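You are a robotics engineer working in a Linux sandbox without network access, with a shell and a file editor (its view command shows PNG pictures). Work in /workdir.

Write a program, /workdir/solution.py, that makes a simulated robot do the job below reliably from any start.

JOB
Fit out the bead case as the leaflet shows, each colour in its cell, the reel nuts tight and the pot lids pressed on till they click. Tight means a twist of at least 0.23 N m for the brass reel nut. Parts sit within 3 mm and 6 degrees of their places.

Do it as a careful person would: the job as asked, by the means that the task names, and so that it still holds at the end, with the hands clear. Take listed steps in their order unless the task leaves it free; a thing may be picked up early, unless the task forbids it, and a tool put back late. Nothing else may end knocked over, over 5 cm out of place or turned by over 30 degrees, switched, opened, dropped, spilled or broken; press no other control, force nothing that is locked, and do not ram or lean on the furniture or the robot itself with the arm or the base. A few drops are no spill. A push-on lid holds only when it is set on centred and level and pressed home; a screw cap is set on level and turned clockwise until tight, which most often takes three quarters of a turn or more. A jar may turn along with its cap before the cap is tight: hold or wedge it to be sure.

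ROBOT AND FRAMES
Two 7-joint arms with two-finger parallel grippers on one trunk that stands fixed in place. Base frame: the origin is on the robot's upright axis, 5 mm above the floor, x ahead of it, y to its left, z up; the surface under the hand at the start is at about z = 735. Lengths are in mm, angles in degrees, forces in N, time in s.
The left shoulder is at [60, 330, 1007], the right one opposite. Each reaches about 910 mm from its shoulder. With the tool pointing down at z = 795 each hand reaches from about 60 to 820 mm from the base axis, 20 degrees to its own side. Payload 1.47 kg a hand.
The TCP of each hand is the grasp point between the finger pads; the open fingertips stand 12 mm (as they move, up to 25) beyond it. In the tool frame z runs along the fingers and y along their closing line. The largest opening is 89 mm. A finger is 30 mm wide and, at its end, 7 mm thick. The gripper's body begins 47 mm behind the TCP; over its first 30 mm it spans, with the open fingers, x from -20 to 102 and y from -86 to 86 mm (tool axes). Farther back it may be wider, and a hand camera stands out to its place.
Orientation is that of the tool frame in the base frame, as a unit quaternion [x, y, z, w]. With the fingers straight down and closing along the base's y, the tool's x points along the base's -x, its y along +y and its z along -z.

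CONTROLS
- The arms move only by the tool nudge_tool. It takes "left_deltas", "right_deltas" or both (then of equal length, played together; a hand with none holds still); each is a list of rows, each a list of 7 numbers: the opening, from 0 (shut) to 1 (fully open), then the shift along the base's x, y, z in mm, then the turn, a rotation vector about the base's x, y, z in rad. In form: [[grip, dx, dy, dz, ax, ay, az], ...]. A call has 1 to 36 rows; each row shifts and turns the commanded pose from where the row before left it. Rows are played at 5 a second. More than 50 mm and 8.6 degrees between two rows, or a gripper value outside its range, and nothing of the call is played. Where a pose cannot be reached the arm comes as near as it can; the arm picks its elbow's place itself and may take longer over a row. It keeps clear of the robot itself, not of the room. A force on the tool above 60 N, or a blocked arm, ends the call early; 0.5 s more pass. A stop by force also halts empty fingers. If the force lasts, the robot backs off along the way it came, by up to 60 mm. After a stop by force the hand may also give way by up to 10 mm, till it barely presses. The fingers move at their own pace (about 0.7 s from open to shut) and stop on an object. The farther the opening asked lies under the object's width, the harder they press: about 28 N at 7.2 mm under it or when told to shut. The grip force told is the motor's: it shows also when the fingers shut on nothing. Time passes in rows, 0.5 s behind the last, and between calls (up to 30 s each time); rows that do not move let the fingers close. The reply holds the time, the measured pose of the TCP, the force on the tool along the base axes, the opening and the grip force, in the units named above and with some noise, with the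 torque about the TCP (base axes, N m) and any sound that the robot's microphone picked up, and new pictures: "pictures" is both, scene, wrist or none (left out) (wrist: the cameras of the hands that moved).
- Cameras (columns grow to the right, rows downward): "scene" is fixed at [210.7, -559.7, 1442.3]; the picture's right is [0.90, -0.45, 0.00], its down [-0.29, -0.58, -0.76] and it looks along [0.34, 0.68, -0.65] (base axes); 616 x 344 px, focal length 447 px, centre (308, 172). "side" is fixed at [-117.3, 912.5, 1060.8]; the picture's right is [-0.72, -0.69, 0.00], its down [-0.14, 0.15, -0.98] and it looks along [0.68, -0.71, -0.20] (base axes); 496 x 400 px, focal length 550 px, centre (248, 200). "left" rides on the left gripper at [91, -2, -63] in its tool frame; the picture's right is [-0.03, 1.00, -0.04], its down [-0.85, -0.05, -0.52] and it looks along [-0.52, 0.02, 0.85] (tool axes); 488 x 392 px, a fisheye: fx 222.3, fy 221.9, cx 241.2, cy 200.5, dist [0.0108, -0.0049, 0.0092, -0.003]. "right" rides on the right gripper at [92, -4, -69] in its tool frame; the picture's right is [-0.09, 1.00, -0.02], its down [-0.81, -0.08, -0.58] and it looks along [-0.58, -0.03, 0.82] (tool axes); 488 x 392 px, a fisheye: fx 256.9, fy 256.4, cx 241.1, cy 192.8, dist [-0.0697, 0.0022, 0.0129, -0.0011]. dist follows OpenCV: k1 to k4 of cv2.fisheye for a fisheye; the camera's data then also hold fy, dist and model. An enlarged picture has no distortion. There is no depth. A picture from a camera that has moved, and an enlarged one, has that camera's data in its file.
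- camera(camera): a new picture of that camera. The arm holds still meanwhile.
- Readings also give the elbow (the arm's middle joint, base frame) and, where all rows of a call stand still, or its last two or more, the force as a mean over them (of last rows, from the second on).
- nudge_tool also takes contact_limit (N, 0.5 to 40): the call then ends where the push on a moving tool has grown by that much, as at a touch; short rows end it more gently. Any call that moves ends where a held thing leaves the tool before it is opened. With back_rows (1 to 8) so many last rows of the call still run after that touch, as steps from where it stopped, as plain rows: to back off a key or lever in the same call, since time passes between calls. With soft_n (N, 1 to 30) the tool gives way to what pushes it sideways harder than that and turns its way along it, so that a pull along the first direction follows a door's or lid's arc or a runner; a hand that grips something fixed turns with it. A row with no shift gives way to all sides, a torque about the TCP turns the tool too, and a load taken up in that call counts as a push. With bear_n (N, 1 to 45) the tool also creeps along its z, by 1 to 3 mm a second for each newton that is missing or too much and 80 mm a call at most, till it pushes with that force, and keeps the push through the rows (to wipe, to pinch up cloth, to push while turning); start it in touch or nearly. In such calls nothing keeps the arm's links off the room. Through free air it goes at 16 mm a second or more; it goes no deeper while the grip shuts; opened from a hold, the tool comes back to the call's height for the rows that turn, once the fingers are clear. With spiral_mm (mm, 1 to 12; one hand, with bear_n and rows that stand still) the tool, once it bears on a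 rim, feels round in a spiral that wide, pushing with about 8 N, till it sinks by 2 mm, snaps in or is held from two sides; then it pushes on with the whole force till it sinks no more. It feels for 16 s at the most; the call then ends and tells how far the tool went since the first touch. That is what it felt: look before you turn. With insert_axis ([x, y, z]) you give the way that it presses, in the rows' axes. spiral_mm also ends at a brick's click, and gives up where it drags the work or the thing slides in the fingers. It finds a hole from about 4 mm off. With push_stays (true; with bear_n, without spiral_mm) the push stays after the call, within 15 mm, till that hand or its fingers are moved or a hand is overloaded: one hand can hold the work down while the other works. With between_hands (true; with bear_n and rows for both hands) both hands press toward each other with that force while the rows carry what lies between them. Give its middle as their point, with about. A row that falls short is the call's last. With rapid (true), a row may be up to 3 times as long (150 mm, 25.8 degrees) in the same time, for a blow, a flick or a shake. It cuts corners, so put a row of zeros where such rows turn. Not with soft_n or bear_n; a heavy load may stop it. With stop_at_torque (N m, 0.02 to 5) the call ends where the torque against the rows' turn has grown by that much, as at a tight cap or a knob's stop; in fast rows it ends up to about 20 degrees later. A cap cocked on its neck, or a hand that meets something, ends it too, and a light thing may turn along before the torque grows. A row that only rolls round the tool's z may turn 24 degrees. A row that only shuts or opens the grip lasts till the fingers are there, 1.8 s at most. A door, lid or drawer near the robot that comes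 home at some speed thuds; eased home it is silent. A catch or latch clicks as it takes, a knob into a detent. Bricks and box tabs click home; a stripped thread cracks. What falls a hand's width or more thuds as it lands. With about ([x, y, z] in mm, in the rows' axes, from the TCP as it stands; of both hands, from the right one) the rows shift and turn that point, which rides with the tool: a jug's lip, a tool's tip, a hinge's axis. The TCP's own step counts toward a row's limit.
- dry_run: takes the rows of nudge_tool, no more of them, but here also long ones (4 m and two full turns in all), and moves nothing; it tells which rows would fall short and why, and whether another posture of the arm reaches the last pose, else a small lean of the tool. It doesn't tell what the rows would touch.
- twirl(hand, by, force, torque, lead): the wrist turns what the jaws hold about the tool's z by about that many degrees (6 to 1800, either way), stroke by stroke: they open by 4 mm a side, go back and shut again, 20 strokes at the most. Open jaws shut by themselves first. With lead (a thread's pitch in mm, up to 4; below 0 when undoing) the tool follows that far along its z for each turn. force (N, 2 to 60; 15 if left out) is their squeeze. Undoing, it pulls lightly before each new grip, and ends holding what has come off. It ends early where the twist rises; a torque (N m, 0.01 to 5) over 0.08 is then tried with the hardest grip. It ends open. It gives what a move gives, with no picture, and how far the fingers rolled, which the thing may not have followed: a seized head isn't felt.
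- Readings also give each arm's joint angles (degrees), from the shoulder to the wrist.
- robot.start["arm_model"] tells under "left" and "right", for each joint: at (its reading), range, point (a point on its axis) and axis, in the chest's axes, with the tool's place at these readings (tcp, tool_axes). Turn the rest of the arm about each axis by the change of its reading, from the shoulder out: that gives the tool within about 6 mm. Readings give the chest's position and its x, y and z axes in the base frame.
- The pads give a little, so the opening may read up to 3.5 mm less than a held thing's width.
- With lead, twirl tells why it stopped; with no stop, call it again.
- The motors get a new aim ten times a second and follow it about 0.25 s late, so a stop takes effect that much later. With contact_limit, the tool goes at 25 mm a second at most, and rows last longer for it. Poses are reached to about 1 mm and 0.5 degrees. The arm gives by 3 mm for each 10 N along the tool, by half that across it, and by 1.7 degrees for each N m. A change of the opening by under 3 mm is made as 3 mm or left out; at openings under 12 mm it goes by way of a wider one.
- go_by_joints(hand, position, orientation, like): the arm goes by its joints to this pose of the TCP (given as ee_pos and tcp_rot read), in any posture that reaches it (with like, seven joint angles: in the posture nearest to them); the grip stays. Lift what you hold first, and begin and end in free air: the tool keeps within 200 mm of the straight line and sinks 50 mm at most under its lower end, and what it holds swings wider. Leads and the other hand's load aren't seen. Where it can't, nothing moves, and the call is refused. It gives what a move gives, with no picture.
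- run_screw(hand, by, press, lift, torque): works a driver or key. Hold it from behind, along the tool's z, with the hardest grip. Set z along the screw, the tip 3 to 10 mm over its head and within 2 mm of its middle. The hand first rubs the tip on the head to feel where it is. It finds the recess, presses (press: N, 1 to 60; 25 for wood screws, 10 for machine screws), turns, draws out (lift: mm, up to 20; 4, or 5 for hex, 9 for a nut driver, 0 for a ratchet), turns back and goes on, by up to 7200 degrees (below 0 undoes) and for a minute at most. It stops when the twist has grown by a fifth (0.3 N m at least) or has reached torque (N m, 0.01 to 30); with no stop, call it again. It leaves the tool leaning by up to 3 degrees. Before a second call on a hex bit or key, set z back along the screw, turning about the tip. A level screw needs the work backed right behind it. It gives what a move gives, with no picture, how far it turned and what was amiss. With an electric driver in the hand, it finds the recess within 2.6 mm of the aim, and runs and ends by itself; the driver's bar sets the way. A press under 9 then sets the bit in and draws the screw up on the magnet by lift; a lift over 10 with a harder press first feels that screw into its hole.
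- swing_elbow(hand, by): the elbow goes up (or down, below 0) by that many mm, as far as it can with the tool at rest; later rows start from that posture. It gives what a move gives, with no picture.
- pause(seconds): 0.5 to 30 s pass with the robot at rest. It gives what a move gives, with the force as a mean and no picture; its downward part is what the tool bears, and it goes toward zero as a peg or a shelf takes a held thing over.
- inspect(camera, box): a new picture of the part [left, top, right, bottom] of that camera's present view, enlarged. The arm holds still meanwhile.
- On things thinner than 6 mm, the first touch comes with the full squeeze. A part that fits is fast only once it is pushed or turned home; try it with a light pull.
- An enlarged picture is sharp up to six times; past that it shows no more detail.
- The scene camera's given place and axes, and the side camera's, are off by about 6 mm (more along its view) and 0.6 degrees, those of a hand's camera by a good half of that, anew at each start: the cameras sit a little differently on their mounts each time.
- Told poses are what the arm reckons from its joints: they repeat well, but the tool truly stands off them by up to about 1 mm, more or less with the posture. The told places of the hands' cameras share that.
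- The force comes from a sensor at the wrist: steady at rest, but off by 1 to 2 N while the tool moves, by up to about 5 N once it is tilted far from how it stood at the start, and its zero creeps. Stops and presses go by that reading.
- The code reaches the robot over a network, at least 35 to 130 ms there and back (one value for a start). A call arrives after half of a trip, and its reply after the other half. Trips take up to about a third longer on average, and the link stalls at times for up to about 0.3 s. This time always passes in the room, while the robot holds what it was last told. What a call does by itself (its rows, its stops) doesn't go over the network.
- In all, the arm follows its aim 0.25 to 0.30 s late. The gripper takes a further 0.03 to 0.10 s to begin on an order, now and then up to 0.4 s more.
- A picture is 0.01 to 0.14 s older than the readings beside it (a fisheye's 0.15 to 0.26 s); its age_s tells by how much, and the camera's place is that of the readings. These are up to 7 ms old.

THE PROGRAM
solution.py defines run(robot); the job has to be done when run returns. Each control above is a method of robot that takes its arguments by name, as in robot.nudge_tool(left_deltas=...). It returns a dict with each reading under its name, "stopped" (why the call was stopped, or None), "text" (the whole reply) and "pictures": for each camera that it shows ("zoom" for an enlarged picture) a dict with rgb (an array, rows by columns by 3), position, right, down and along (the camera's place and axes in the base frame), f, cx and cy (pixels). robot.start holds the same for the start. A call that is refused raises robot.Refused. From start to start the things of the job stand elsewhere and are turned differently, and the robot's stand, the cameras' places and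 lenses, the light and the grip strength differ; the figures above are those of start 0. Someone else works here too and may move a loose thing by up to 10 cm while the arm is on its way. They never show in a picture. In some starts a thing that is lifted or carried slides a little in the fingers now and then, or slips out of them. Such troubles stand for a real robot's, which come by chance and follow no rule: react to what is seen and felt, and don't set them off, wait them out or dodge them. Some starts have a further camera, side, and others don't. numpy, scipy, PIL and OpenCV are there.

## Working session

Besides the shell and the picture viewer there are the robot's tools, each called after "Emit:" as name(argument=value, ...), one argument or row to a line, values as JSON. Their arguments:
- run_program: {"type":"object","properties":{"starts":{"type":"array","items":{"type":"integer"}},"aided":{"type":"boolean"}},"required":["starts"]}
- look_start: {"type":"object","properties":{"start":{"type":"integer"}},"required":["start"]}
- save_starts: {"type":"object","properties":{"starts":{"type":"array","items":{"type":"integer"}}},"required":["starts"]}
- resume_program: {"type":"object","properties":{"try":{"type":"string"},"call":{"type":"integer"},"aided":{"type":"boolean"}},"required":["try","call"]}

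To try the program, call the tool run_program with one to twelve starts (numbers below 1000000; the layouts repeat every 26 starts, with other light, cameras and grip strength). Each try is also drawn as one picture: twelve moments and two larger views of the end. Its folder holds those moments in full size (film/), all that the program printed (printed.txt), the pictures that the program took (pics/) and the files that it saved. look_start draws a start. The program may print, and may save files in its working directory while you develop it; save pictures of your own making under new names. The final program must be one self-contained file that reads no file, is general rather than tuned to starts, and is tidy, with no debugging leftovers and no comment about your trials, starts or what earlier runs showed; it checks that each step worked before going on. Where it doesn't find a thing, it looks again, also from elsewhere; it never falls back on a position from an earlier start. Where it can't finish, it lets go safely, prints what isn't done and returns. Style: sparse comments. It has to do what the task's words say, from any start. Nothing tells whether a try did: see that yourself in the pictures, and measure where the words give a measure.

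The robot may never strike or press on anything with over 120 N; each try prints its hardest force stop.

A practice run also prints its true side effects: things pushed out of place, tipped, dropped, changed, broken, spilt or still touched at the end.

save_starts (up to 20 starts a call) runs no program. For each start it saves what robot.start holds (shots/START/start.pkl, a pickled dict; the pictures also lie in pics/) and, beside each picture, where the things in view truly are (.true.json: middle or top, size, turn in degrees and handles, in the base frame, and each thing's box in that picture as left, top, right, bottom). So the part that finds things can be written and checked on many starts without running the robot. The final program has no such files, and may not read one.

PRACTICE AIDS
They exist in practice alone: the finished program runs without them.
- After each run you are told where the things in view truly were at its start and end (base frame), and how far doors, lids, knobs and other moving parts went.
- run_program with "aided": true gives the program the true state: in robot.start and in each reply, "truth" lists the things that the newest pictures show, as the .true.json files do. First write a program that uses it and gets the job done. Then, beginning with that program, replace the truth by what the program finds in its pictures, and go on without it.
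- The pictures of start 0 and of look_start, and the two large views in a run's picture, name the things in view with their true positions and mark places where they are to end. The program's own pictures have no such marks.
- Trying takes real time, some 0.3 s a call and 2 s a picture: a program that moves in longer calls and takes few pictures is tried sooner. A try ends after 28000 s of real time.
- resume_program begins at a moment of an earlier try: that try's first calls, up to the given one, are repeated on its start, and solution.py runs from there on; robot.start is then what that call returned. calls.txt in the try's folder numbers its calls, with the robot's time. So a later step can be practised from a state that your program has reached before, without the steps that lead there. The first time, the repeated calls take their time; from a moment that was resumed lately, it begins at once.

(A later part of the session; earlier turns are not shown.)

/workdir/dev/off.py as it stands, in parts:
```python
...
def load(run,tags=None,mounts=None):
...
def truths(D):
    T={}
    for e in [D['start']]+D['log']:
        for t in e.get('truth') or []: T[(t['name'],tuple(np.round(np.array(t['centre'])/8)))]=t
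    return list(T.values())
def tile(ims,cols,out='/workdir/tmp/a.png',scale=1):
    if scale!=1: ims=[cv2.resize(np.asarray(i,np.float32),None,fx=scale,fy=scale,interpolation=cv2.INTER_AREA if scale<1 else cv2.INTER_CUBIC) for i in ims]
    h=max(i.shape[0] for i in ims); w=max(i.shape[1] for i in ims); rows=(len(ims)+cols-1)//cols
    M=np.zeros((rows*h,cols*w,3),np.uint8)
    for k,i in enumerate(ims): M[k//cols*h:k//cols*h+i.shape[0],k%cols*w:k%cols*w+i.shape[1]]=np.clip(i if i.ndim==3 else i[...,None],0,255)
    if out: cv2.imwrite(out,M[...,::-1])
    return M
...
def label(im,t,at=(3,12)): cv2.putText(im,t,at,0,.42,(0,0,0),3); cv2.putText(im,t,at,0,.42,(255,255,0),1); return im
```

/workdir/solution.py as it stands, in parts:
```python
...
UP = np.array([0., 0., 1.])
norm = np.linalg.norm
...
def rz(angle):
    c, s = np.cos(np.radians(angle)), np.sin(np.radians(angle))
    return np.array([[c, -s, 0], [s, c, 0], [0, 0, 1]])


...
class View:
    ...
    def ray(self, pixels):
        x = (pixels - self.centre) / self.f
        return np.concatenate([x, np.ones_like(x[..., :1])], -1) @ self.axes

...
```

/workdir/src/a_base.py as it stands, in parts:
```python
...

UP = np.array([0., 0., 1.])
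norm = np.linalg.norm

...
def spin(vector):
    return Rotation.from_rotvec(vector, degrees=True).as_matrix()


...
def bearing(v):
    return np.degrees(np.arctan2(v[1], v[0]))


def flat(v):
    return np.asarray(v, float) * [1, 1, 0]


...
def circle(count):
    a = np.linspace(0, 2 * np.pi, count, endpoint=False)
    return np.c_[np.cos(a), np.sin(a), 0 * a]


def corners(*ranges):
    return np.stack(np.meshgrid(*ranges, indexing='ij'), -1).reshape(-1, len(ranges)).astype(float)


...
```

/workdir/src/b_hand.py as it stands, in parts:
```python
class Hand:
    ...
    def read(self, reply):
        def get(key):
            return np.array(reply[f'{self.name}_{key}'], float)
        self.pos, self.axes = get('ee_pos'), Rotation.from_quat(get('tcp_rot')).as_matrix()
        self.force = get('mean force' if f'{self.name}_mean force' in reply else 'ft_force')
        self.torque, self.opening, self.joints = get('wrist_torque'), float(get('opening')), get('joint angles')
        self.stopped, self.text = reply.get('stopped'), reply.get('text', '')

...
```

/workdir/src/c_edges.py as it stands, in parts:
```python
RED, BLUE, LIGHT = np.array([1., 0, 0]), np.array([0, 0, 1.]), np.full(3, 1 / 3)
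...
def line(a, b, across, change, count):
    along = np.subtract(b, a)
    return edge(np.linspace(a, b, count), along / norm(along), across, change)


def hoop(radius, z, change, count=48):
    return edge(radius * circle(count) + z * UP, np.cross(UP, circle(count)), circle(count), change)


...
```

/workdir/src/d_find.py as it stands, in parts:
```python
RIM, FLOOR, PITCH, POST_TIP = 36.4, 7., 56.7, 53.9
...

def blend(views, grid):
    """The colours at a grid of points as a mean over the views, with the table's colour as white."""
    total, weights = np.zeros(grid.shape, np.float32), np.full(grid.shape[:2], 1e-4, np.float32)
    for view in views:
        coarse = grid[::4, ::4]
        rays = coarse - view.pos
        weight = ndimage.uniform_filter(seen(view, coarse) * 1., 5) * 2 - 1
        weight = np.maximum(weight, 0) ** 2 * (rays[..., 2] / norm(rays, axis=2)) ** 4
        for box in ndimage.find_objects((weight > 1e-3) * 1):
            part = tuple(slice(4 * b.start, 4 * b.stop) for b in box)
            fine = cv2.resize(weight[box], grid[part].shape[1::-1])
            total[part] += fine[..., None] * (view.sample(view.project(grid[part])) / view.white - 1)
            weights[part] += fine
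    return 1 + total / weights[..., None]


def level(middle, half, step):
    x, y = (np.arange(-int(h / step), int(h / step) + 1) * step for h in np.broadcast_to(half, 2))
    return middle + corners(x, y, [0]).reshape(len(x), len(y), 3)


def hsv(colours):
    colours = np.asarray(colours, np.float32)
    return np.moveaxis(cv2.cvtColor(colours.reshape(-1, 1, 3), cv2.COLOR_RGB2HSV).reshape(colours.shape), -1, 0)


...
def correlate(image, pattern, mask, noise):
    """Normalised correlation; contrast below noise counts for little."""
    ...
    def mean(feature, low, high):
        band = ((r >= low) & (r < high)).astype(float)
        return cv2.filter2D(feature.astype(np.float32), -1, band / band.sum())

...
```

```bash
cd /workdir; cat > dev/t1.py <<'E'
exec(open('/workdir/dev/off.py').read())
cal=pickle.load(open('/workdir/tmp/cal.pkl','rb'))
ims=[]
for s in [26,53,28,55]:
    c=cal[s]
    D,V=load(f'021_start{s}',['survey'],c)
    im=blend(V,level(np.array([600,0,c['pos'][2]+20]),(400,720),2.0))[::-1,::-1]*170
    ims.append(np.ascontiguousarray(im))
tile(ims,2)
print(V[0].rgb.shape)
E
python dev/t1.py
```

```text
(488, 488, 3)
```

View /workdir/tmp/a.png

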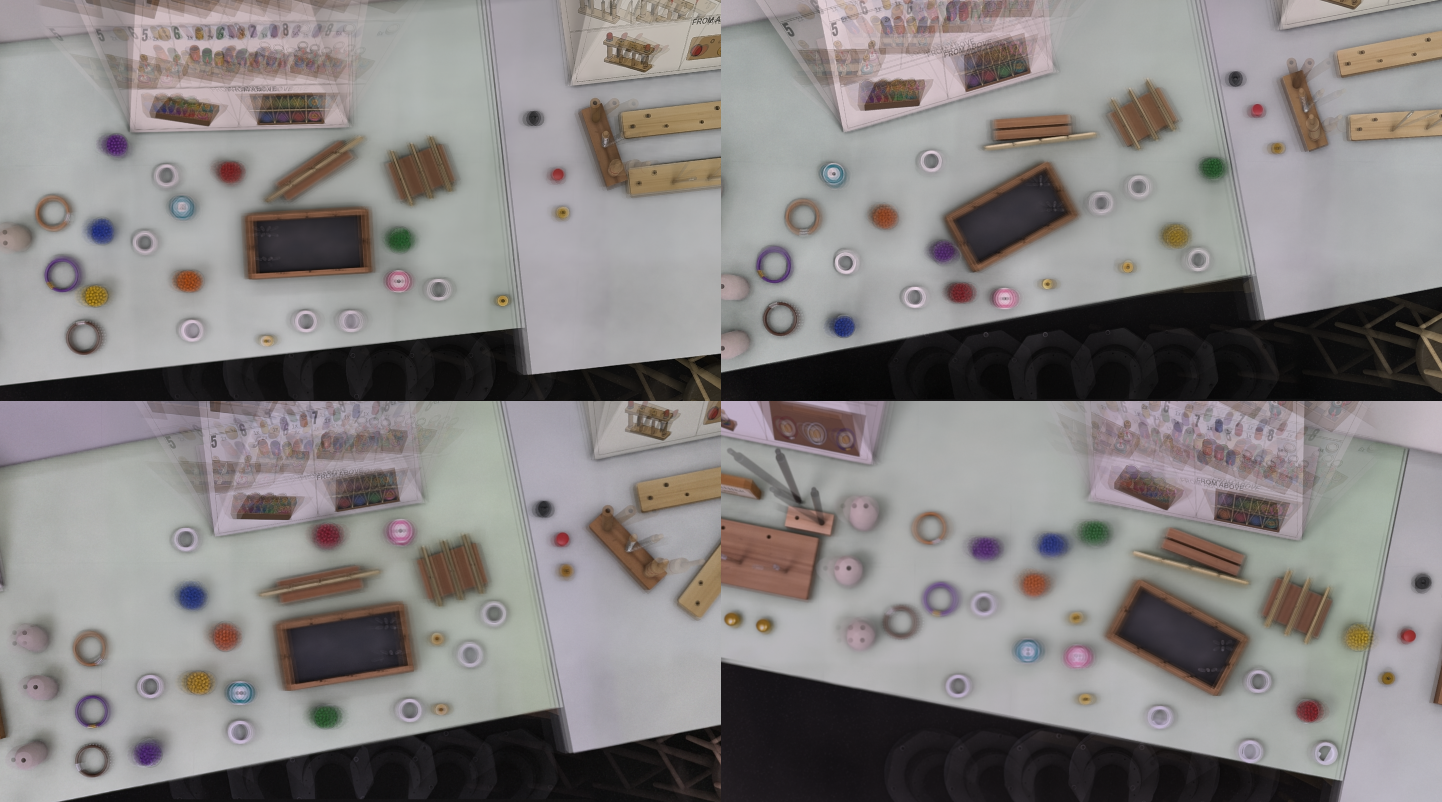

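```bash
cd /workdir; cat > dev/t1.py <<'E'
exec(open('/workdir/dev/off.py').read())
cal=pickle.load(open('/workdir/tmp/cal.pkl','rb'))
D,V=load(f'021_start26',['survey'],cal[26])
ims=[V[i].rgb for i in (6,7,9,18,19,21)]
tile(ims,3)
print([ (t['name'],t['centre'],t['size'],t['yaw']) for t in truths(D) if 'leaf' in t['name']])
print(set(t['name'] for t in truths(D)))
E
python dev/t1.py; ls runs/002_start0/pics runs/004_start0/pics | head -50
```

```text
[]
{'short divider', 'long divider', 'green bead pot', 'pink cord reel', 'orange bead pot', 'teal cord reel', 'white pot lid', 'blue bead pot', 'purple bead pot', 'oak bead case', 'yellow bead pot', 'red bead pot'}
runs/002_start0/pics:
000_left.json
000_left.png
000_right.json
000_right.png
000_scene.json
000_scene.png
000_side.json
000_side.png
001_zoom.json
001_zoom.png
002_zoom.json
002_zoom.png
003_zoom.json
003_zoom.png
004_zoom.json
004_zoom.png
005_zoom.json
005_zoom.png
006_zoom.json
006_zoom.png
007_zoom.json
007_zoom.png
008_zoom.json
008_zoom.png
009_zoom.json
009_zoom.png
010_zoom.json
010_zoom.png
011_zoom.json
011_zoom.png
012_zoom.json
012_zoom.png
013_zoom.json
013_zoom.png

runs/004_start0/pics:
000_left.json
000_left.png
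000_right.json
000_right.png
000_scene.json
000_scene.png
000_side.json
000_side.png
002_right.json
002_right.png
003_right.json
003_right.png
004_zoom.json
```

View /workdir/tmp/a.png

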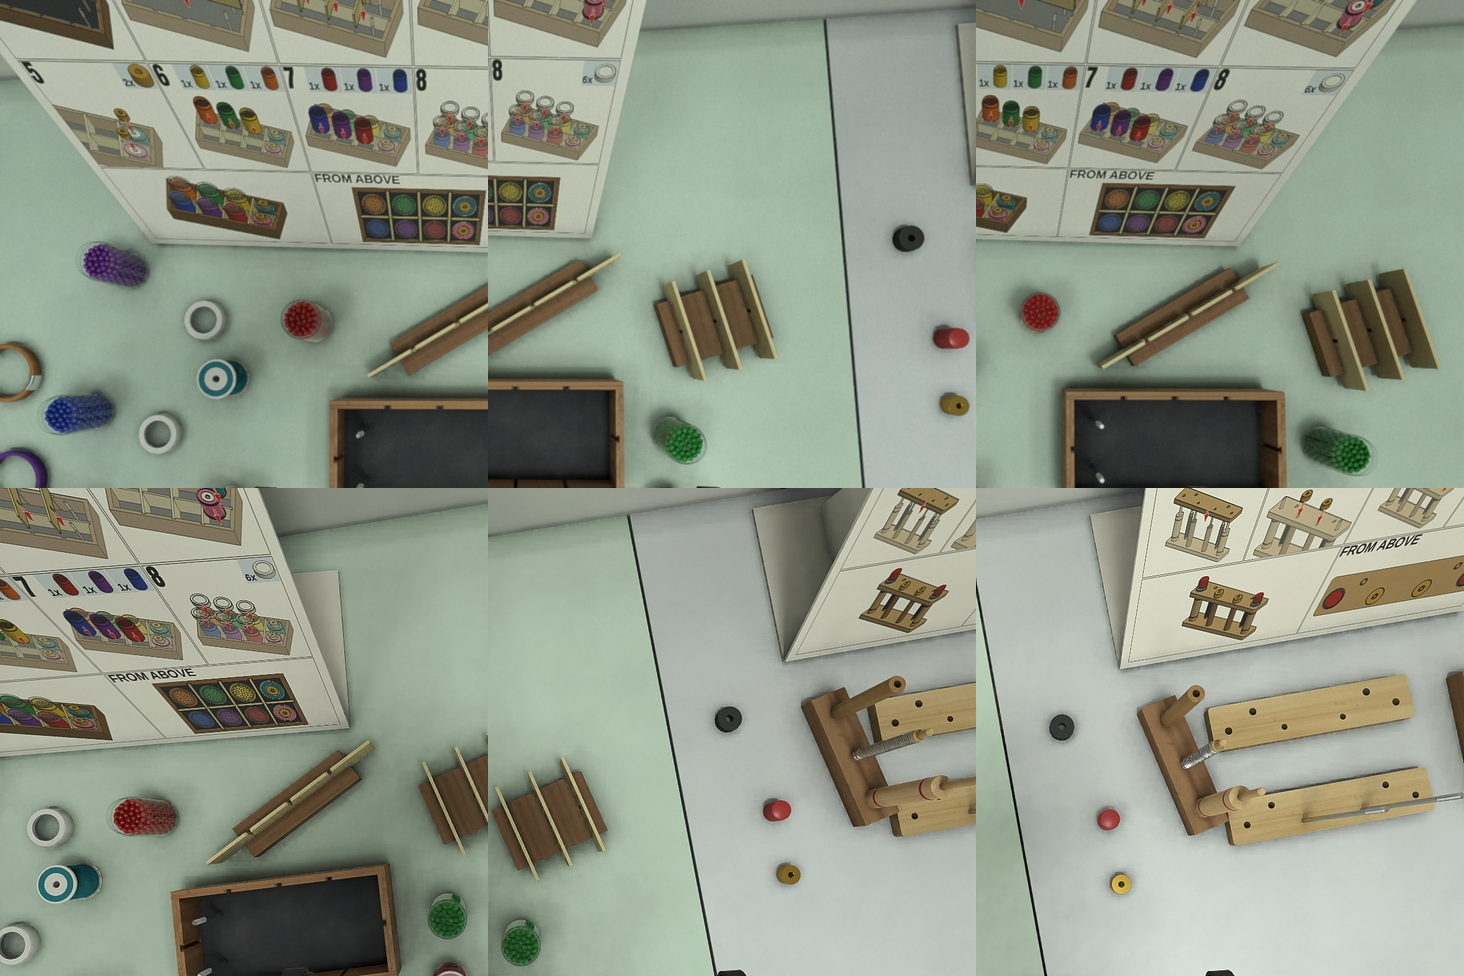

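```bash
cd /workdir; cat > src/e_leaflet.py <<'E'


def triangulate(views):
    """Points in space from features that two views share."""
    sift, matcher, found, points = cv2.SIFT_create(500), cv2.BFMatcher(), [], [np.zeros((0, 3))]
    for view in views:
        keys, looks = sift.detectAndCompute(cv2.cvtColor(view.rgb, cv2.COLOR_RGB2GRAY), None)
        if len(keys) > 1:
            found.append((view.pos, view.ray(np.array([k.pt for k in keys])), looks))
    for i, (eye, rays, looks) in enumerate(found):
        for other_eye, other_rays, other_looks in found[:i]:
            base = other_eye - eye
            if 100 < norm(base) < 320:
                pairs = np.array([(m.queryIdx, m.trainIdx) for m, second in matcher.knnMatch(looks, other_looks, 2)
                                  if m.distance < 0.8 * second.distance], int).reshape(-1, 2)
                a, b = rays[pairs[:, 0]], other_rays[pairs[:, 1]]
                normal = np.cross(a, b)
                depth = (np.cross(base, b) * normal).sum(1) / (normal ** 2).sum(1)
                meet = (abs(normal @ base) < 2 * norm(normal, axis=1)) & (depth > 100) & (depth < 800)
                points.append(eye + a[meet] * depth[meet, None])
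    return np.vstack(points)
E
cat > dev/t1.py <<'E'
exec(open('/workdir/dev/off.py').read())
cal=pickle.load(open('/workdir/tmp/cal.pkl','rb'))
ims=[];out={}
for s in [26,53,28,55,30,31,32,33,34,35,36,37]:
    c=cal[s]; z0=c['pos'][2]
    D,V=load(f'021_start{s}',['survey'],c); t0=time.time()
    P=triangulate(V); Q=P[(P[:,2]>z0+60)&(abs(P[:,1])<450)]
    best=(0,)
    for yaw in range(-40,41):
        for lean in range(5,45):
            n=rz(yaw)@[np.cos(np.radians(lean)),0,-np.sin(np.radians(lean))]
            d=np.sort((Q-z0*UP)@n); cnt=np.searchsorted(d,d+6)-np.arange(len(d)); i=cnt.argmax()
            best=max(best,(cnt[i],yaw,lean,d[i]+3,tuple(n)))
    n=np.array(best[4]); I=P[abs((P-z0*UP)@n-best[3])<4]; I=I[(I[:,2]>z0+15)&(abs(I[:,1])<500)]
    n2=np.linalg.svd(I-I.mean(0),full_matrices=False)[2][2]; n=n2*np.sign(n2@n)
    yaw=bearing(n); right=rz(yaw)@[0,-1,0]; up=np.cross(right,n); o=I.mean(0); o=o-up*(o[2]-z0)/up[2]
    u=(I-o)@right; v=(I-o)@up
    print(s,len(P),len(Q),best[:4],round(yaw,1),round(np.degrees(np.arcsin(-n[2])),1),o,np.percentile(u,[0,1,99,100]),v.max().round(),round(time.time()-t0,1),round(c['scale'],3))
    out[s]=(o,right,up)
    g=o+np.arange(420,-20,-1.25)[:,None,None]*up+np.arange(-290,290,1.25)[None,:,None]*right
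    ims.append(label(np.ascontiguousarray(np.clip(blend(V,g)*170,0,255).astype(np.uint8)),str(s)))
tile(ims,4,scale=.9); pickle.dump(out,open('/workdir/tmp/leaf.pkl','wb'))
E
python dev/t1.py
```

```text
26 795 194 (np.int64(169), 1, 30, np.float64(646.3812949165891)) 1.4 30.0 [742.5  221.68 735.31] [-229.43 -226.59  176.6   186.07] 231.0 1.0 0.998
53 734 189 (np.int64(147), 17, 30, np.float64(728.9773390494673)) 16.7 29.5 [798.89 268.28 743.57] [-204.65 -202.79  198.69  211.77] 195.0 1.0 0.964
28 862 182 (np.int64(132), 9, 30, np.float64(666.653172631614)) 9.4 30.0 [770.56  54.99 745.87] [-229.79 -227.52  154.13  156.09] 223.0 1.1 1.057
55 1242 275 (np.int64(196), -11, 31, np.float64(677.0970665260434)) -11.1 30.4 [ 768.45 -192.97  730.74] [-170.22 -169.12  222.07  228.52] 242.0 1.1 1.033
30 1019 237 (np.int64(185), 1, 31, np.float64(695.6961270155458)) 0.8 30.3 [813.66 -44.57 730.62] [-205.75 -204.31  201.87  205.61] 188.0 1.1 1.081
31 907 218 (np.int64(178), -8, 30, np.float64(732.7824170304054)) -8.0 30.0 [844.86 -67.35 743.46] [-179.26 -178.6   204.65  216.38] 178.0 1.1 0.984
32 840 242 (np.int64(209), -12, 31, np.float64(715.8537533275909)) -12.0 30.2 [ 818.15 -178.55  735.67] [-212.59 -182.84  152.37  160.62] 184.0 1.0 1.076
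33 883 232 (np.int64(165), -5, 28, np.float64(771.5593925741294)) -5.0 28.2 [871.29 -56.29 735.17] [-199.62 -197.29  160.75  172.57] 219.0 1.1 0.983
34 1001 177 (np.int64(107), -5, 31, np.float64(777.6230933922739)) -4.9 30.7 [916.    49.41 729.09] [-193.94 -186.43  182.19  190.14] 221.0 1.1 0.972
35 1135 273 (np.int64(213), -1, 30, np.float64(677.6308506581133)) -1.1 29.9 [782.07 -45.64 742.14] [-198.91 -197.62  201.49  206.51] 198.0 1.2 1.079
36 754 162 (np.int64(128), 6, 27, np.float64(787.742886999386)) 6.3 28.9 [860.92 234.3  739.92] [-225.58 -220.07  178.4   188.23] 144.0 1.0 0.991
37 708 221 (np.int64(170), 14, 31, np.float64(658.2011742154924)) 13.9 30.8 [765.59 106.01 748.84] [-215.79 -213.58  195.86  205.15] 242.0 1.2 0.982
```

View /workdir/tmp/a.png

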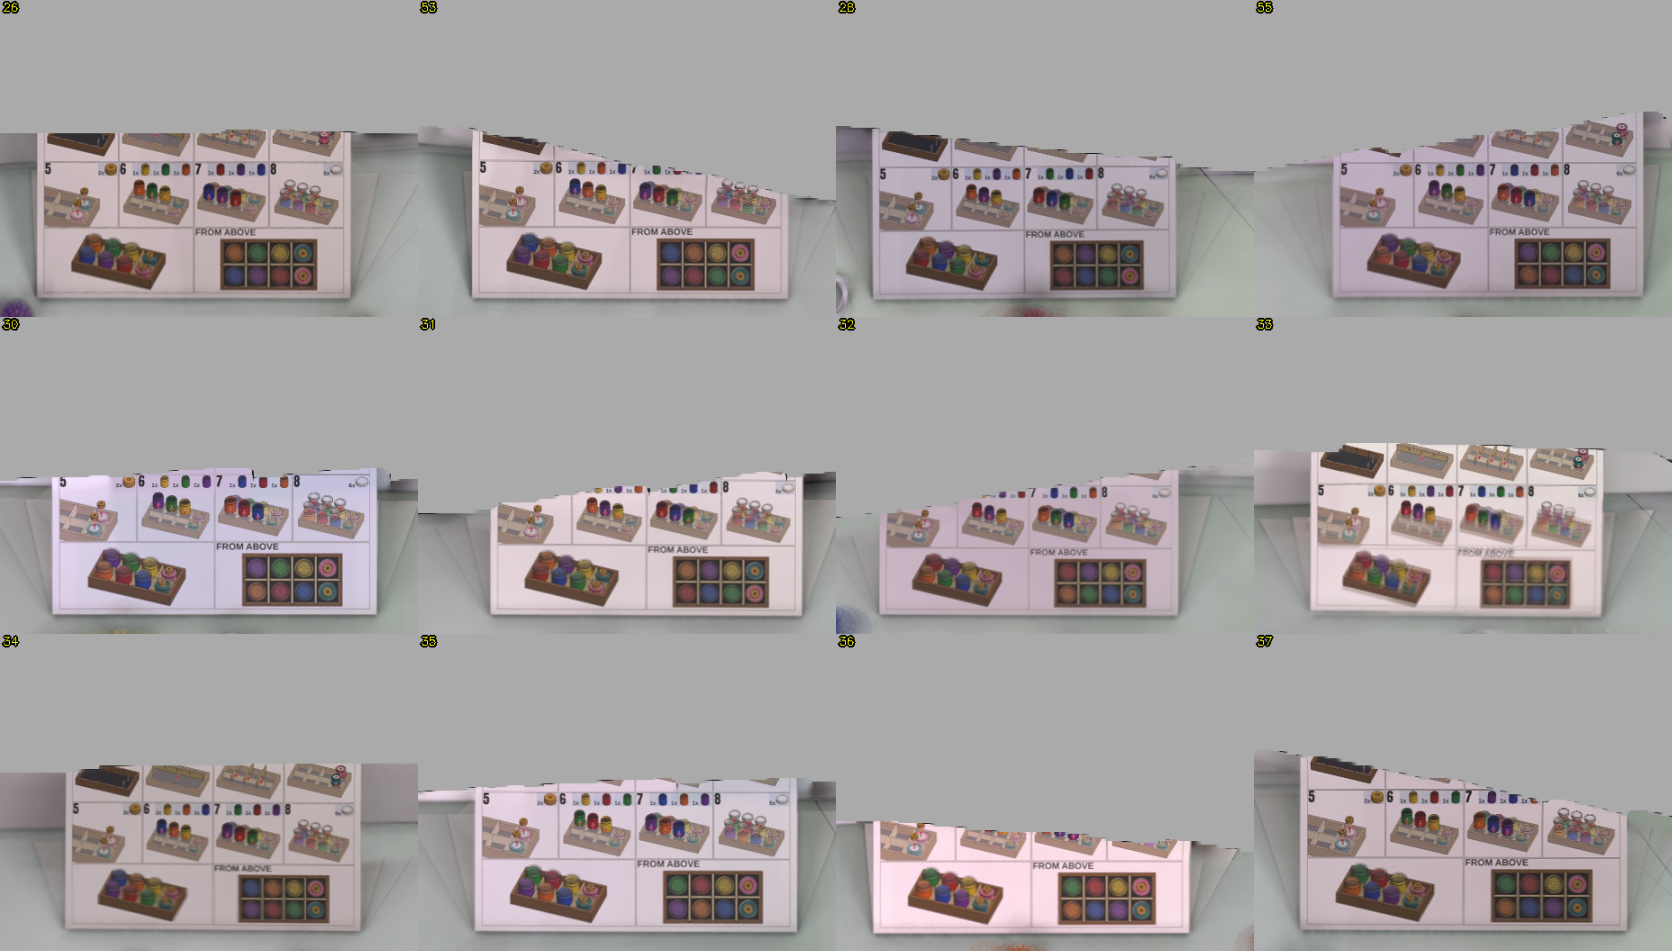

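```bash
cd /workdir; cat > dev/t1.py <<'E'
exec(open('/workdir/dev/off.py').read())
for r in sorted(glob.glob('/workdir/runs/0[01]*')):
    try: L=pickle.load(open(r+'/log.pkl','rb'))
    except Exception as e: print(r,e); continue
    from collections import Counter
    print(r[-12:],dict(Counter(e['tag'] for e in L)))
cal=pickle.load(open('/workdir/tmp/cal.pkl','rb'))
for s,c in cal.items():
    cells=c['pos']+corners([-85,-28,28,85],[-28,28],[0])@rz(c['yaw']).T*c['scale']
    d=np.array([norm((cells-[60,y,0])[:,:2],axis=1) for y in (330,-330)])
    D,V=load(f'021_start{s}',['none'])
    print(s,c['pos'].round(),round(c['yaw']),d.min(0).round(),sorted(set(round(t['tilt']) for t in truths(D))))
E
python dev/t1.py
```

```text
/workdir/runs/002_start0 [Errno 2] No such file or directory: '/workdir/runs/002_start0/log.pkl'
s/004_start0 {'': 8, 'case': 6, 'reel': 1, 'pot': 1, 'fingers': 4}
s/005_start0 {'reel': 20, 'pot': 20, 'lid': 20, 'case': 24}
/005_start26 {'reel': 20, 'pot': 20, 'lid': 20, 'case': 24}
/006_start26 {'': 2, 'pot': 2, 'reel': 1, 'short': 4, 'long': 4, 'nut': 2, 'lid': 3, 'post': 1}
/007_start26 {'hand': 4, 'long': 3, 'short': 2, 'reel': 2, 'nut': 5}
/008_start26 {'long': 3, 'short': 2, 'reel': 2, 'nut': 5}
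/009_start26 {'lid': 9}
/010_start26 {'lid': 2}
/011_start26 {}
/012_start26 {'lid': 6}
/013_start26 {'nut': 5}
/014_start26 {'nut': 6, '': 8}
/015_start26 {'': 7, 'n': 7}
/016_start26 {'a': 1, 'n': 7}
/017_start26 {'a': 4}
26 [513. 104. 735.] 93 [575. 531. 544. 497. 518. 468. 496. 444.] [0]
53 [567. 140. 744.] -61 [462. 502. 503. 539. 545. 579. 590. 622.] [0]
28 [508.  30. 746.] -81 [459. 507. 497. 542. 534. 581. 508. 563.] [0]
55 [ 527. -192.  731.] -118 [535. 571. 488. 528. 446. 489. 407. 454.] [0]
30 [502. -45. 731.] -100 [511. 567. 526. 569. 483. 529. 444. 494.] [0]
31 [601. -57. 743.] -99 [607. 659. 601. 644. 567. 613. 537. 585.] [0]
32 [581. -72. 736.] -120 [623. 675. 592. 623. 540. 574. 489. 527.] [0]
33 [612. -85. 735.] -104 [635. 678. 600. 642. 565. 610. 533. 580.] [0]
34 [651.   4. 729.] -89 [613. 663. 638. 686. 642. 690. 617. 668.] [0]
35 [524. -19. 742.] -101 [518. 576. 540. 596. 516. 560. 474. 522.] [0]
36 [602. 158. 740.] -96 [530. 585. 536. 591. 548. 602. 566. 618.] [0]
37 [526.  82. 749.] -99 [479. 533. 493. 546. 512. 563. 536. 580.] [0]
```

```bash
cd /workdir; cat > dev/t1.py <<'E'
exec(open('/workdir/dev/off.py').read())
L=pickle.load(open('/workdir/runs/006_start26/log.pkl','rb'))
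ims=[label(e['pic']['rgb'].copy(),e['tag']) for e in L if e['tag'] in('pot','reel','nut','lid','post')]
L=pickle.load(open('/workdir/runs/008_start26/log.pkl','rb'))
ims+=[label(e['pic']['rgb'].copy(),e['tag']) for e in L][:11]
tile(ims,5,scale=.66)
E
python dev/t1.py
```

```text
(no output)
```

View /workdir/tmp/a.png

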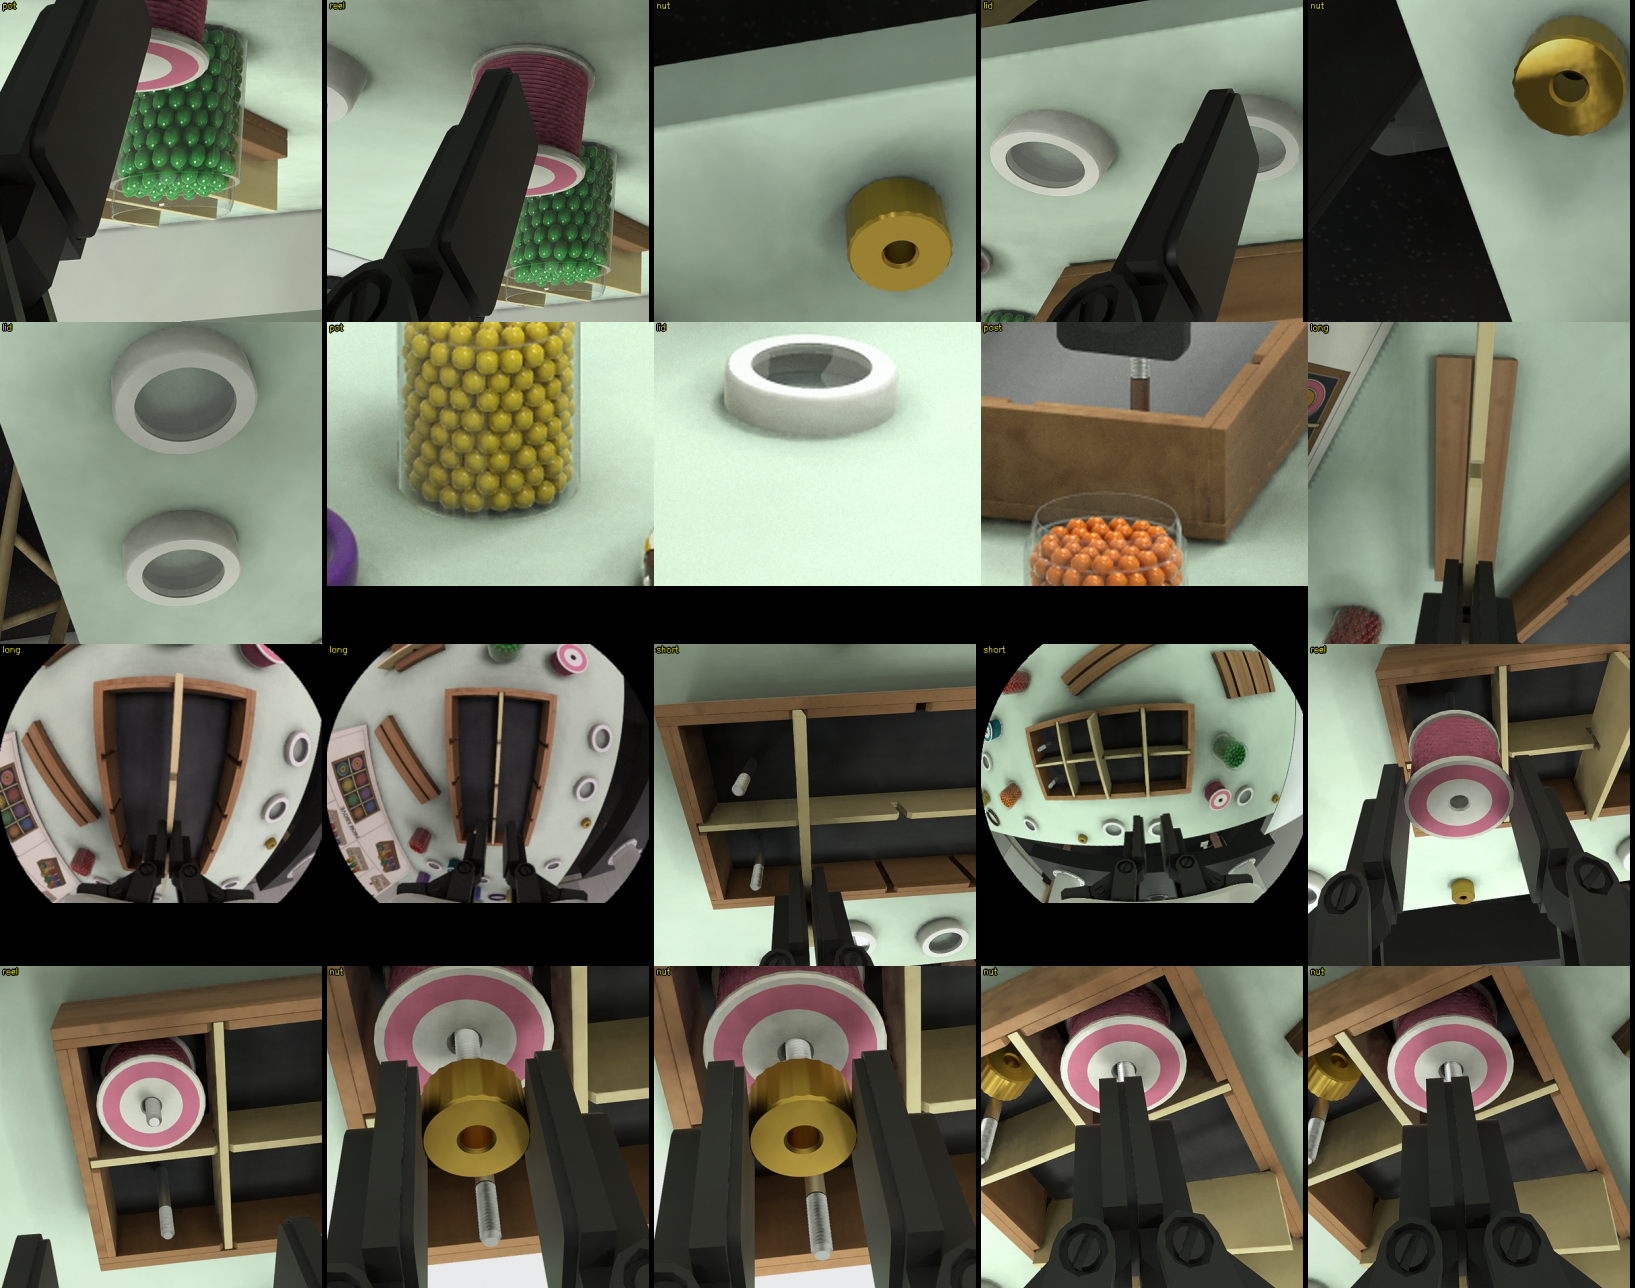

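```bash
cd /workdir; python - <<'E'
import re
s=open('src/d_find.py').read()
head=s[:s.index('def blend')]
open('src/d_find.py','w').write('\n\n'+s[s.index('def blend'):])
a=open('src/a_base.py').read()
a=a.replace("UP = np.array([0., 0., 1.])\n", """CASE_HALF, WALL, RIM, FLOOR, PITCH, POST_TIP = np.array([120.1, 63.45]), 8.7, 36.4, 7., 56.7, 53.9
RADIUS = {'reel': 22., 'nut': 11., 'pot': 22., 'lid': 22.8}
HALF_LENGTH = {'long divider': 114.7, 'short divider': 58.}
HEIGHT = {'case': RIM, 'reel': 33.3, 'nut': 12., 'pot': 52.8, 'lid': 10.8, 'long divider': 29.4, 'short divider': 29.4}
BEADS_TOP, THICKNESS = 43., 3.7
UP = np.array([0., 0., 1.])
""")
open('src/a_base.py','w').write(a)
E
cat > src/c_shapes.py <<'E'


def barrel(eye, radius, low, high, change):
    """The outline of an upright cylinder."""
    foot, top = hoop(radius, low, change), hoop(radius, high, change)
    near = circle(48) @ eye > radius
    edges = [foot[near], top[~near]]
    if norm(eye[:2]) > 1.5 * radius:
        for side in (-1, 1):
            out = rz(bearing(eye) + side * np.degrees(np.arccos(radius / norm(eye[:2]))))[:, 0]
            edges.append(line(radius * out + low * UP, radius * out + high * UP, out, change, int((high - low) / 2.2)))
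    return np.vstack(edges)


def case_edges(eye):
    edges = []
    for k in range(4):
        (depth, width), (out, along, _) = np.roll(CASE_HALF, k), rz(90 * k).T

        def side(inset, z, change):
            middle, half = (depth - inset) * out + z * UP, (width - inset - 3) * along
            edges.append(line(middle - half, middle + half, out, change, int(width / 3)))
        side(WALL, RIM, RED)
        if eye @ out < depth - 3:
            side(0, RIM, BLUE)
        elif eye @ out - depth > 0.12 * eye[2]:
            side(0, 0, BLUE)
            side(0, RIM, -RED)
    return np.vstack(edges)


def divider_edges(eye, half):
    (along, across, _), top = np.eye(3), HEIGHT['long divider'] * UP
    edges = []
    for side in (-1, 1):
        face, end = side * THICKNESS / 2 * across, side * half * along
        facing = side * eye[1] > 0.08 * eye[2]
        edges.append(line(top + face - 0.97 * end, top + face + 0.97 * end, side * across,
                          -LIGHT if facing else ANY, int(half / 3)))
        edges.append(line(top + end - 0.3 * face, top + end + 0.3 * face, side * along, ANY, 5))
    return np.vstack(edges)


class Part:
    """A thing of the set; pos is the middle of its foot."""

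    def __init__(self, kind, pos, yaw=0, colour=(1, 1, 1)):
        self.kind, self.pos, self.axes, self.colour = kind, np.array(pos, float), rz(yaw), np.array(colour, float)

    def edges(self, eye):
        top = HEIGHT[self.kind]
        if self.kind == 'case':
            return case_edges(eye)
        if self.kind == 'reel':
            return np.vstack([hoop(12.8, top, -LIGHT), hoop(20.2, top, LIGHT)])
        if self.kind == 'lid':
            return np.vstack([hoop(16, top, LIGHT), hoop(22.3, top, -LIGHT)])
        if self.kind == 'nut':
            return barrel(eye, RADIUS['nut'], 0, top, -YELLOW)
        if self.kind == 'pot':
            chroma = self.colour - self.colour.mean()
            return barrel(eye, 20, 3, BEADS_TOP, -chroma / norm(chroma))
        return divider_edges(eye, HALF_LENGTH[self.kind])
E
sed -i 's/^RED, BLUE, LIGHT = .*/RED, BLUE, YELLOW, LIGHT, ANY = np.array([[1, 0, 0], [0, 0, 1], [0.5, 0.5, -1], [0.33, 0.33, 0.33], [0, 0, 0]])/' src/c_edges.py
cat >> src/e_leaflet.py <<'E'


class Leaflet:
    """The leaning leaflet: its foot, its axes (back, left, up the page) and the colours of its plan from above."""
    LEAN, WIDTH, TALL, PLAN_AT, PLAN_SCALE = 30, 435, 340, -103, 0.56

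    def __init__(self, views, points, level_z):
        self.score = -1
        points = points[(points[:, 2] > level_z + 25) & (points[:, 0] > 600)] - level_z * UP
        for _ in range(3):
            if len(points) < 12:
                break
            best = (0,)
            for yaw in np.arange(-50, 50, 0.5):
                depths = np.sort(points @ rz(yaw) @ spin([0, self.LEAN, 0])[:, 0])
                counts = np.searchsorted(depths, depths + 6) - np.arange(len(depths))
                best = max(best, (counts.max(), yaw, depths[counts.argmax() + counts.max() // 2]))
            axes = rz(best[1]) @ spin([0, self.LEAN, 0])
            on_page = abs(points @ axes[:, 0] - best[2]) < 6
            self.seek_plan(views, level_z * UP + axes @ [best[2], np.median(points[on_page] @ axes[:, 1]), 0], axes)
            points = points[~on_page]

    def seek_plan(self, views, foot, axes):
        page = level(np.array([50., 0, 0]), (60, 400), 1.25)[..., ::-1]
        image = blend(views, foot + page @ axes.T)
        image /= np.median(image[image.min(2) >= np.percentile(image.min(2), 60)], axis=0)
        offsets = level(0 * UP, (48, 84), 1.25)[..., 1::-1] * [-1, 1]
        for size in np.arange(0.88, 1.13, 0.02):
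            plan = offsets / (size * self.PLAN_SCALE)
            out, r = (abs(plan) - CASE_HALF).max(2), norm(plan[:, :, None] - CELLS, axis=3)
            score = (correlate(image.min(2), out > 0, out < 9, 0.05) +
                     correlate(image.max(2), r.min(2) < 21, r.min(2) < 26, 0.03)) / 2
            at = np.unravel_index(score.argmax(), score.shape)
            if score[at] > self.score:
                plan = (page - page[at])[..., 1:] * [-1, 1] / (size * self.PLAN_SCALE)
                paper = np.median(image[abs((abs(plan) - CASE_HALF).max(2) - 7) < 3], axis=0)
                self.colours = [np.median(image[abs(norm(plan - cell, axis=2) - middle) < half], axis=0) / paper
                                for cell, (middle, half) in zip(CELLS, ([(17, 2.5)] + [(0, 13)] * 3) * 2)]
                self.score, self.axes, self.size = score[at], axes, size
                self.foot = foot + axes[:, 1] * (page[at][1] - size * self.PLAN_AT)

    def points(self):
        page = corners([0], np.linspace(-0.52, 0.52, 32) * self.WIDTH, np.linspace(0, self.TALL, 24))
        return self.foot + self.size * page @ self.axes.T

    def covers(self, points):
        back, left, _ = np.moveaxis(flat(points - self.foot) @ self.axes, -1, 0)
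        return (back > -10) & (abs(left) < self.size * self.WIDTH / 2 + back)
E
sed -i 's/^BEADS_TOP, THICKNESS = 43., 3.7/BEADS_TOP, THICKNESS = 43., 3.7\nCELLS = PITCH * np.array([[x, y] for y in (0.5, -0.5) for x in (1.5, 0.5, -0.5, -1.5)])/' src/a_base.py
cat > dev/t1.py <<'E'
exec(open('/workdir/dev/off.py').read())
cal=pickle.load(open('/workdir/tmp/cal.pkl','rb'))
for s in [26,53,28,55,30,31,32,33,34,35,36,37]:
    c=cal[s]; z0=c['pos'][2]
    D,V=load(f'021_start{s}',['survey'],c); t0=time.time()
    L=Leaflet(V,triangulate(V),z0); h,sa,v=hsv(L.colours)
    print(s,round(L.score,2),round(L.size,2),L.foot.round(),h.round(),sa,round(time.time()-t0,1))
    for hand in('left','right'): 
        w=np.array([v.white for v in V if v.hand==hand]); 
        if s in(26,30,36): print('   ',hand,(w[:,0]/w[:,1]).round(2),w[:,1].round())
E
python dev/t1.py
```

```text
26 0.22 1.12 [ 681. -793.  401.] [nan 40. 42. 42. nan 40. 42. 41.] [ nan 0.09 0.08 0.08  nan 0.09 0.08 0.09] 3.1
    left [0.88 0.88 0.88 0.88 0.88 0.9  0.88 0.9  0.89 0.89 0.9  0.9 ] [178. 197. 177. 198. 174. 178. 172. 181. 174. 172. 143. 175.]
    right [0.93 0.96 0.9  0.96 0.91 0.93 0.91 0.93 0.92 0.96 0.93 0.97] [203. 178. 177. 201. 179. 208. 170. 187. 173. 196. 183. 177.]
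53 0.23 1.04 [656. 213. 594.] [ nan  nan  nan  nan  15. 258. 279.  21.] [ nan  nan  nan  nan 0.07 0.08 0.06 0.14] 3.2
28 0.2 1.02 [ 708. -550.  416.] [nan nan nan nan 18. 28. 28. 50.] [ nan  nan  nan  nan 0.07 0.07 0.09 0.01] 3.2
55 0.21 1.04 [540. -31. 502.] [ 24. 222. 351.  16.  nan  nan  nan  nan] [0.1  0.06 0.04 0.07  nan  nan  nan  nan] 3.2
30 0.2 0.9 [ 681. -210.  438.] [191.  93.  30.  37.  20.  21.  39.  23.] [0.02 0.01 0.05 0.08 0.04 0.05 0.03 0.06] 3.2
    left [0.97 0.96 0.97 0.96 0.97 0.98 0.97 1.06 0.97 0.98 1.05 0.97] [179. 170. 186. 198. 190. 173. 180. 208. 192. 204. 184. 184.]
    right [0.94 0.99 0.93 0.97 0.92 0.95 0.92 0.93 0.99 0.97 0.93 0.98] [201. 201. 208. 214. 184. 213. 233. 214. 224. 199. 206. 215.]
31 0.24 1.12 [450. -32. 485.] [ nan  nan  nan  nan  65. 193.  23.  23.] [ nan  nan  nan  nan 0.01 0.05 0.15 0.17] 3.1
32 0.26 1.12 [487.  47. 456.] [ nan  nan  nan  nan  22. 167. 158.  51.] [ nan  nan  nan  nan 0.05 0.02 0.05 0.05] 3.0
33 0.2 1.02 [690. 448. 359.] [37. 66. nan nan 32. 14. nan nan] [0.04 0.03  nan  nan 0.02 0.1   nan  nan] 3.0
34 0.26 1.12 [701. 172. 336.] [ nan  nan  nan  nan 358. 337. 329. 326.] [ nan  nan  nan  nan 0.04 0.05 0.04 0.05] 3.0
35 0.22 1.08 [590. 179. 403.] [214. 261. 343. 345.  nan  nan  nan  nan] [0.08 0.06 0.06 0.06  nan  nan  nan  nan] 3.1
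36 0.22 1.12 [479. 726. 388.] [ nan  nan  nan  nan 230. 228.  nan  nan] [ nan  nan  nan  nan 0.1  0.14  nan  nan] 3.1
    left [0.97 0.96 0.97 0.96 0.96 1.   0.97 0.99 0.97 0.97 0.97 0.97] [151. 159. 153. 150. 154. 173. 158. 150. 157. 159. 156. 160.]
    right [0.98 1.02 0.94 1.02 0.93 0.99 0.93 0.97 0.96 1.02 0.96 1.03] [177. 165. 185. 164. 165. 193. 162. 174. 161. 158. 172. 159.]
37 0.21 1.02 [609. -56. 415.] [ nan  nan  nan  nan  24.  26.  30. 179.] [ nan  nan  nan  nan 0.08 0.03 0.05 0.01] 3.1
numpy/_core/fromnumeric.py:3860: RuntimeWarning: Mean of empty slice.
  return _methods._mean(a, axis=axis, dtype=dtype,
numpy/_core/_methods.py:136: RuntimeWarning: invalid value encountered in divide
  ret = um.true_divide(
```

```bash
cd /workdir; python - <<'E'
s=open('src/e_leaflet.py').read()
a=s.index("            best = (0,)"); b=s.index("            points = points[~on_page]")
s=s[:a]+"""            best, setback = (0,), points[:, 2] * np.tan(np.radians(self.LEAN))
            for yaw in np.arange(-50, 50, 0.5):
                depths = np.sort(points @ rz(yaw)[:, 0] - setback)
                counts = np.searchsorted(depths, depths + 6) - np.arange(len(depths))
                best = max(best, (counts.max(), yaw, depths[counts.argmax() + counts.max() // 2]))
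            _, yaw, depth = best
            back, left, _ = (points @ rz(yaw)).T
            on_page = abs(back - setback - depth) < 7
            self.seek_plan(views, rz(yaw) @ [depth, np.median(left[on_page]), level_z], rz(yaw) @ spin([0, self.LEAN, 0]))
"""+s[b:]
s=s.replace("if score[at] > self.score:","if score[at] > self.score:").replace("self.score = -1\n","self.score, self.colours = 0.45, None\n")
open('src/e_leaflet.py','w').write(s)
E
sed -i '/for hand in/,$d' dev/t1.py; python dev/t1.py
```

```text
26 0.8 1.0 [742. 242. 735.] [185.  51. 130.  27. 345.   2. 277. 225.] [0.39 0.52 0.34 0.53 0.35 0.43 0.32 0.43] 3.2
53 0.81 1.02 [798. 265. 744.] [339.  48.  23. 223. 179. 126. 356. 275.] [0.35 0.47 0.47 0.41 0.37 0.32 0.4  0.31] 3.2
28 0.79 0.98 [765.  84. 746.] [183.  50. 278.  26. 343. 129. 224. 359.] [0.35 0.47 0.31 0.49 0.34 0.3  0.4  0.39] 3.1
55 0.78 1.0 [ 763. -227.  731.] [335.  46. 120. 277. 169. 221. 352.  20.] [0.33 0.45 0.29 0.31 0.31 0.38 0.4  0.44] 3.0
30 0.8 1.04 [814. -53. 731.] [342.  49. 115. 283. 167. 219. 358.  25.] [0.36 0.51 0.33 0.28 0.39 0.37 0.41 0.49] 3.1
31 0.81 1.0 [841. -94. 743.] [183.  49. 280.  26. 344. 129. 226.   1.] [0.35 0.47 0.3  0.48 0.32 0.3  0.39 0.4 ] 3.2
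32 0.8 0.96 [ 824. -157.  736.] [344.  53. 276.   1. 168. 219. 125.  28.] [0.32 0.48 0.28 0.38 0.32 0.4  0.33 0.47] 3.1
33 0.74 0.94 [869. -46. 735.] [338.  47. 270. 350. 167. 220. 126.  21.] [0.32 0.47 0.32 0.42 0.25 0.43 0.33 0.45] 3.0
34 0.78 0.94 [917.  42. 729.] [343.  50.  26. 225. 179. 127.   0. 279.] [0.35 0.5  0.5  0.4  0.35 0.32 0.41 0.29] 3.0
35 0.82 1.04 [782. -58. 742.] [338.  48. 356. 124. 178. 223.  24. 279.] [0.36 0.5  0.42 0.32 0.35 0.42 0.49 0.32] 3.0
36 0.8 1.02 [857. 253. 740.] [342.  50.   0. 126. 182. 278. 225.  26.] [0.39 0.54 0.44 0.35 0.38 0.33 0.44 0.54] 2.9
37 0.8 1.04 [768. 105. 749.] [345.  51.   4. 134. 187. 279. 227.  28.] [0.36 0.47 0.42 0.33 0.4  0.3  0.41 0.5 ] 2.9
```

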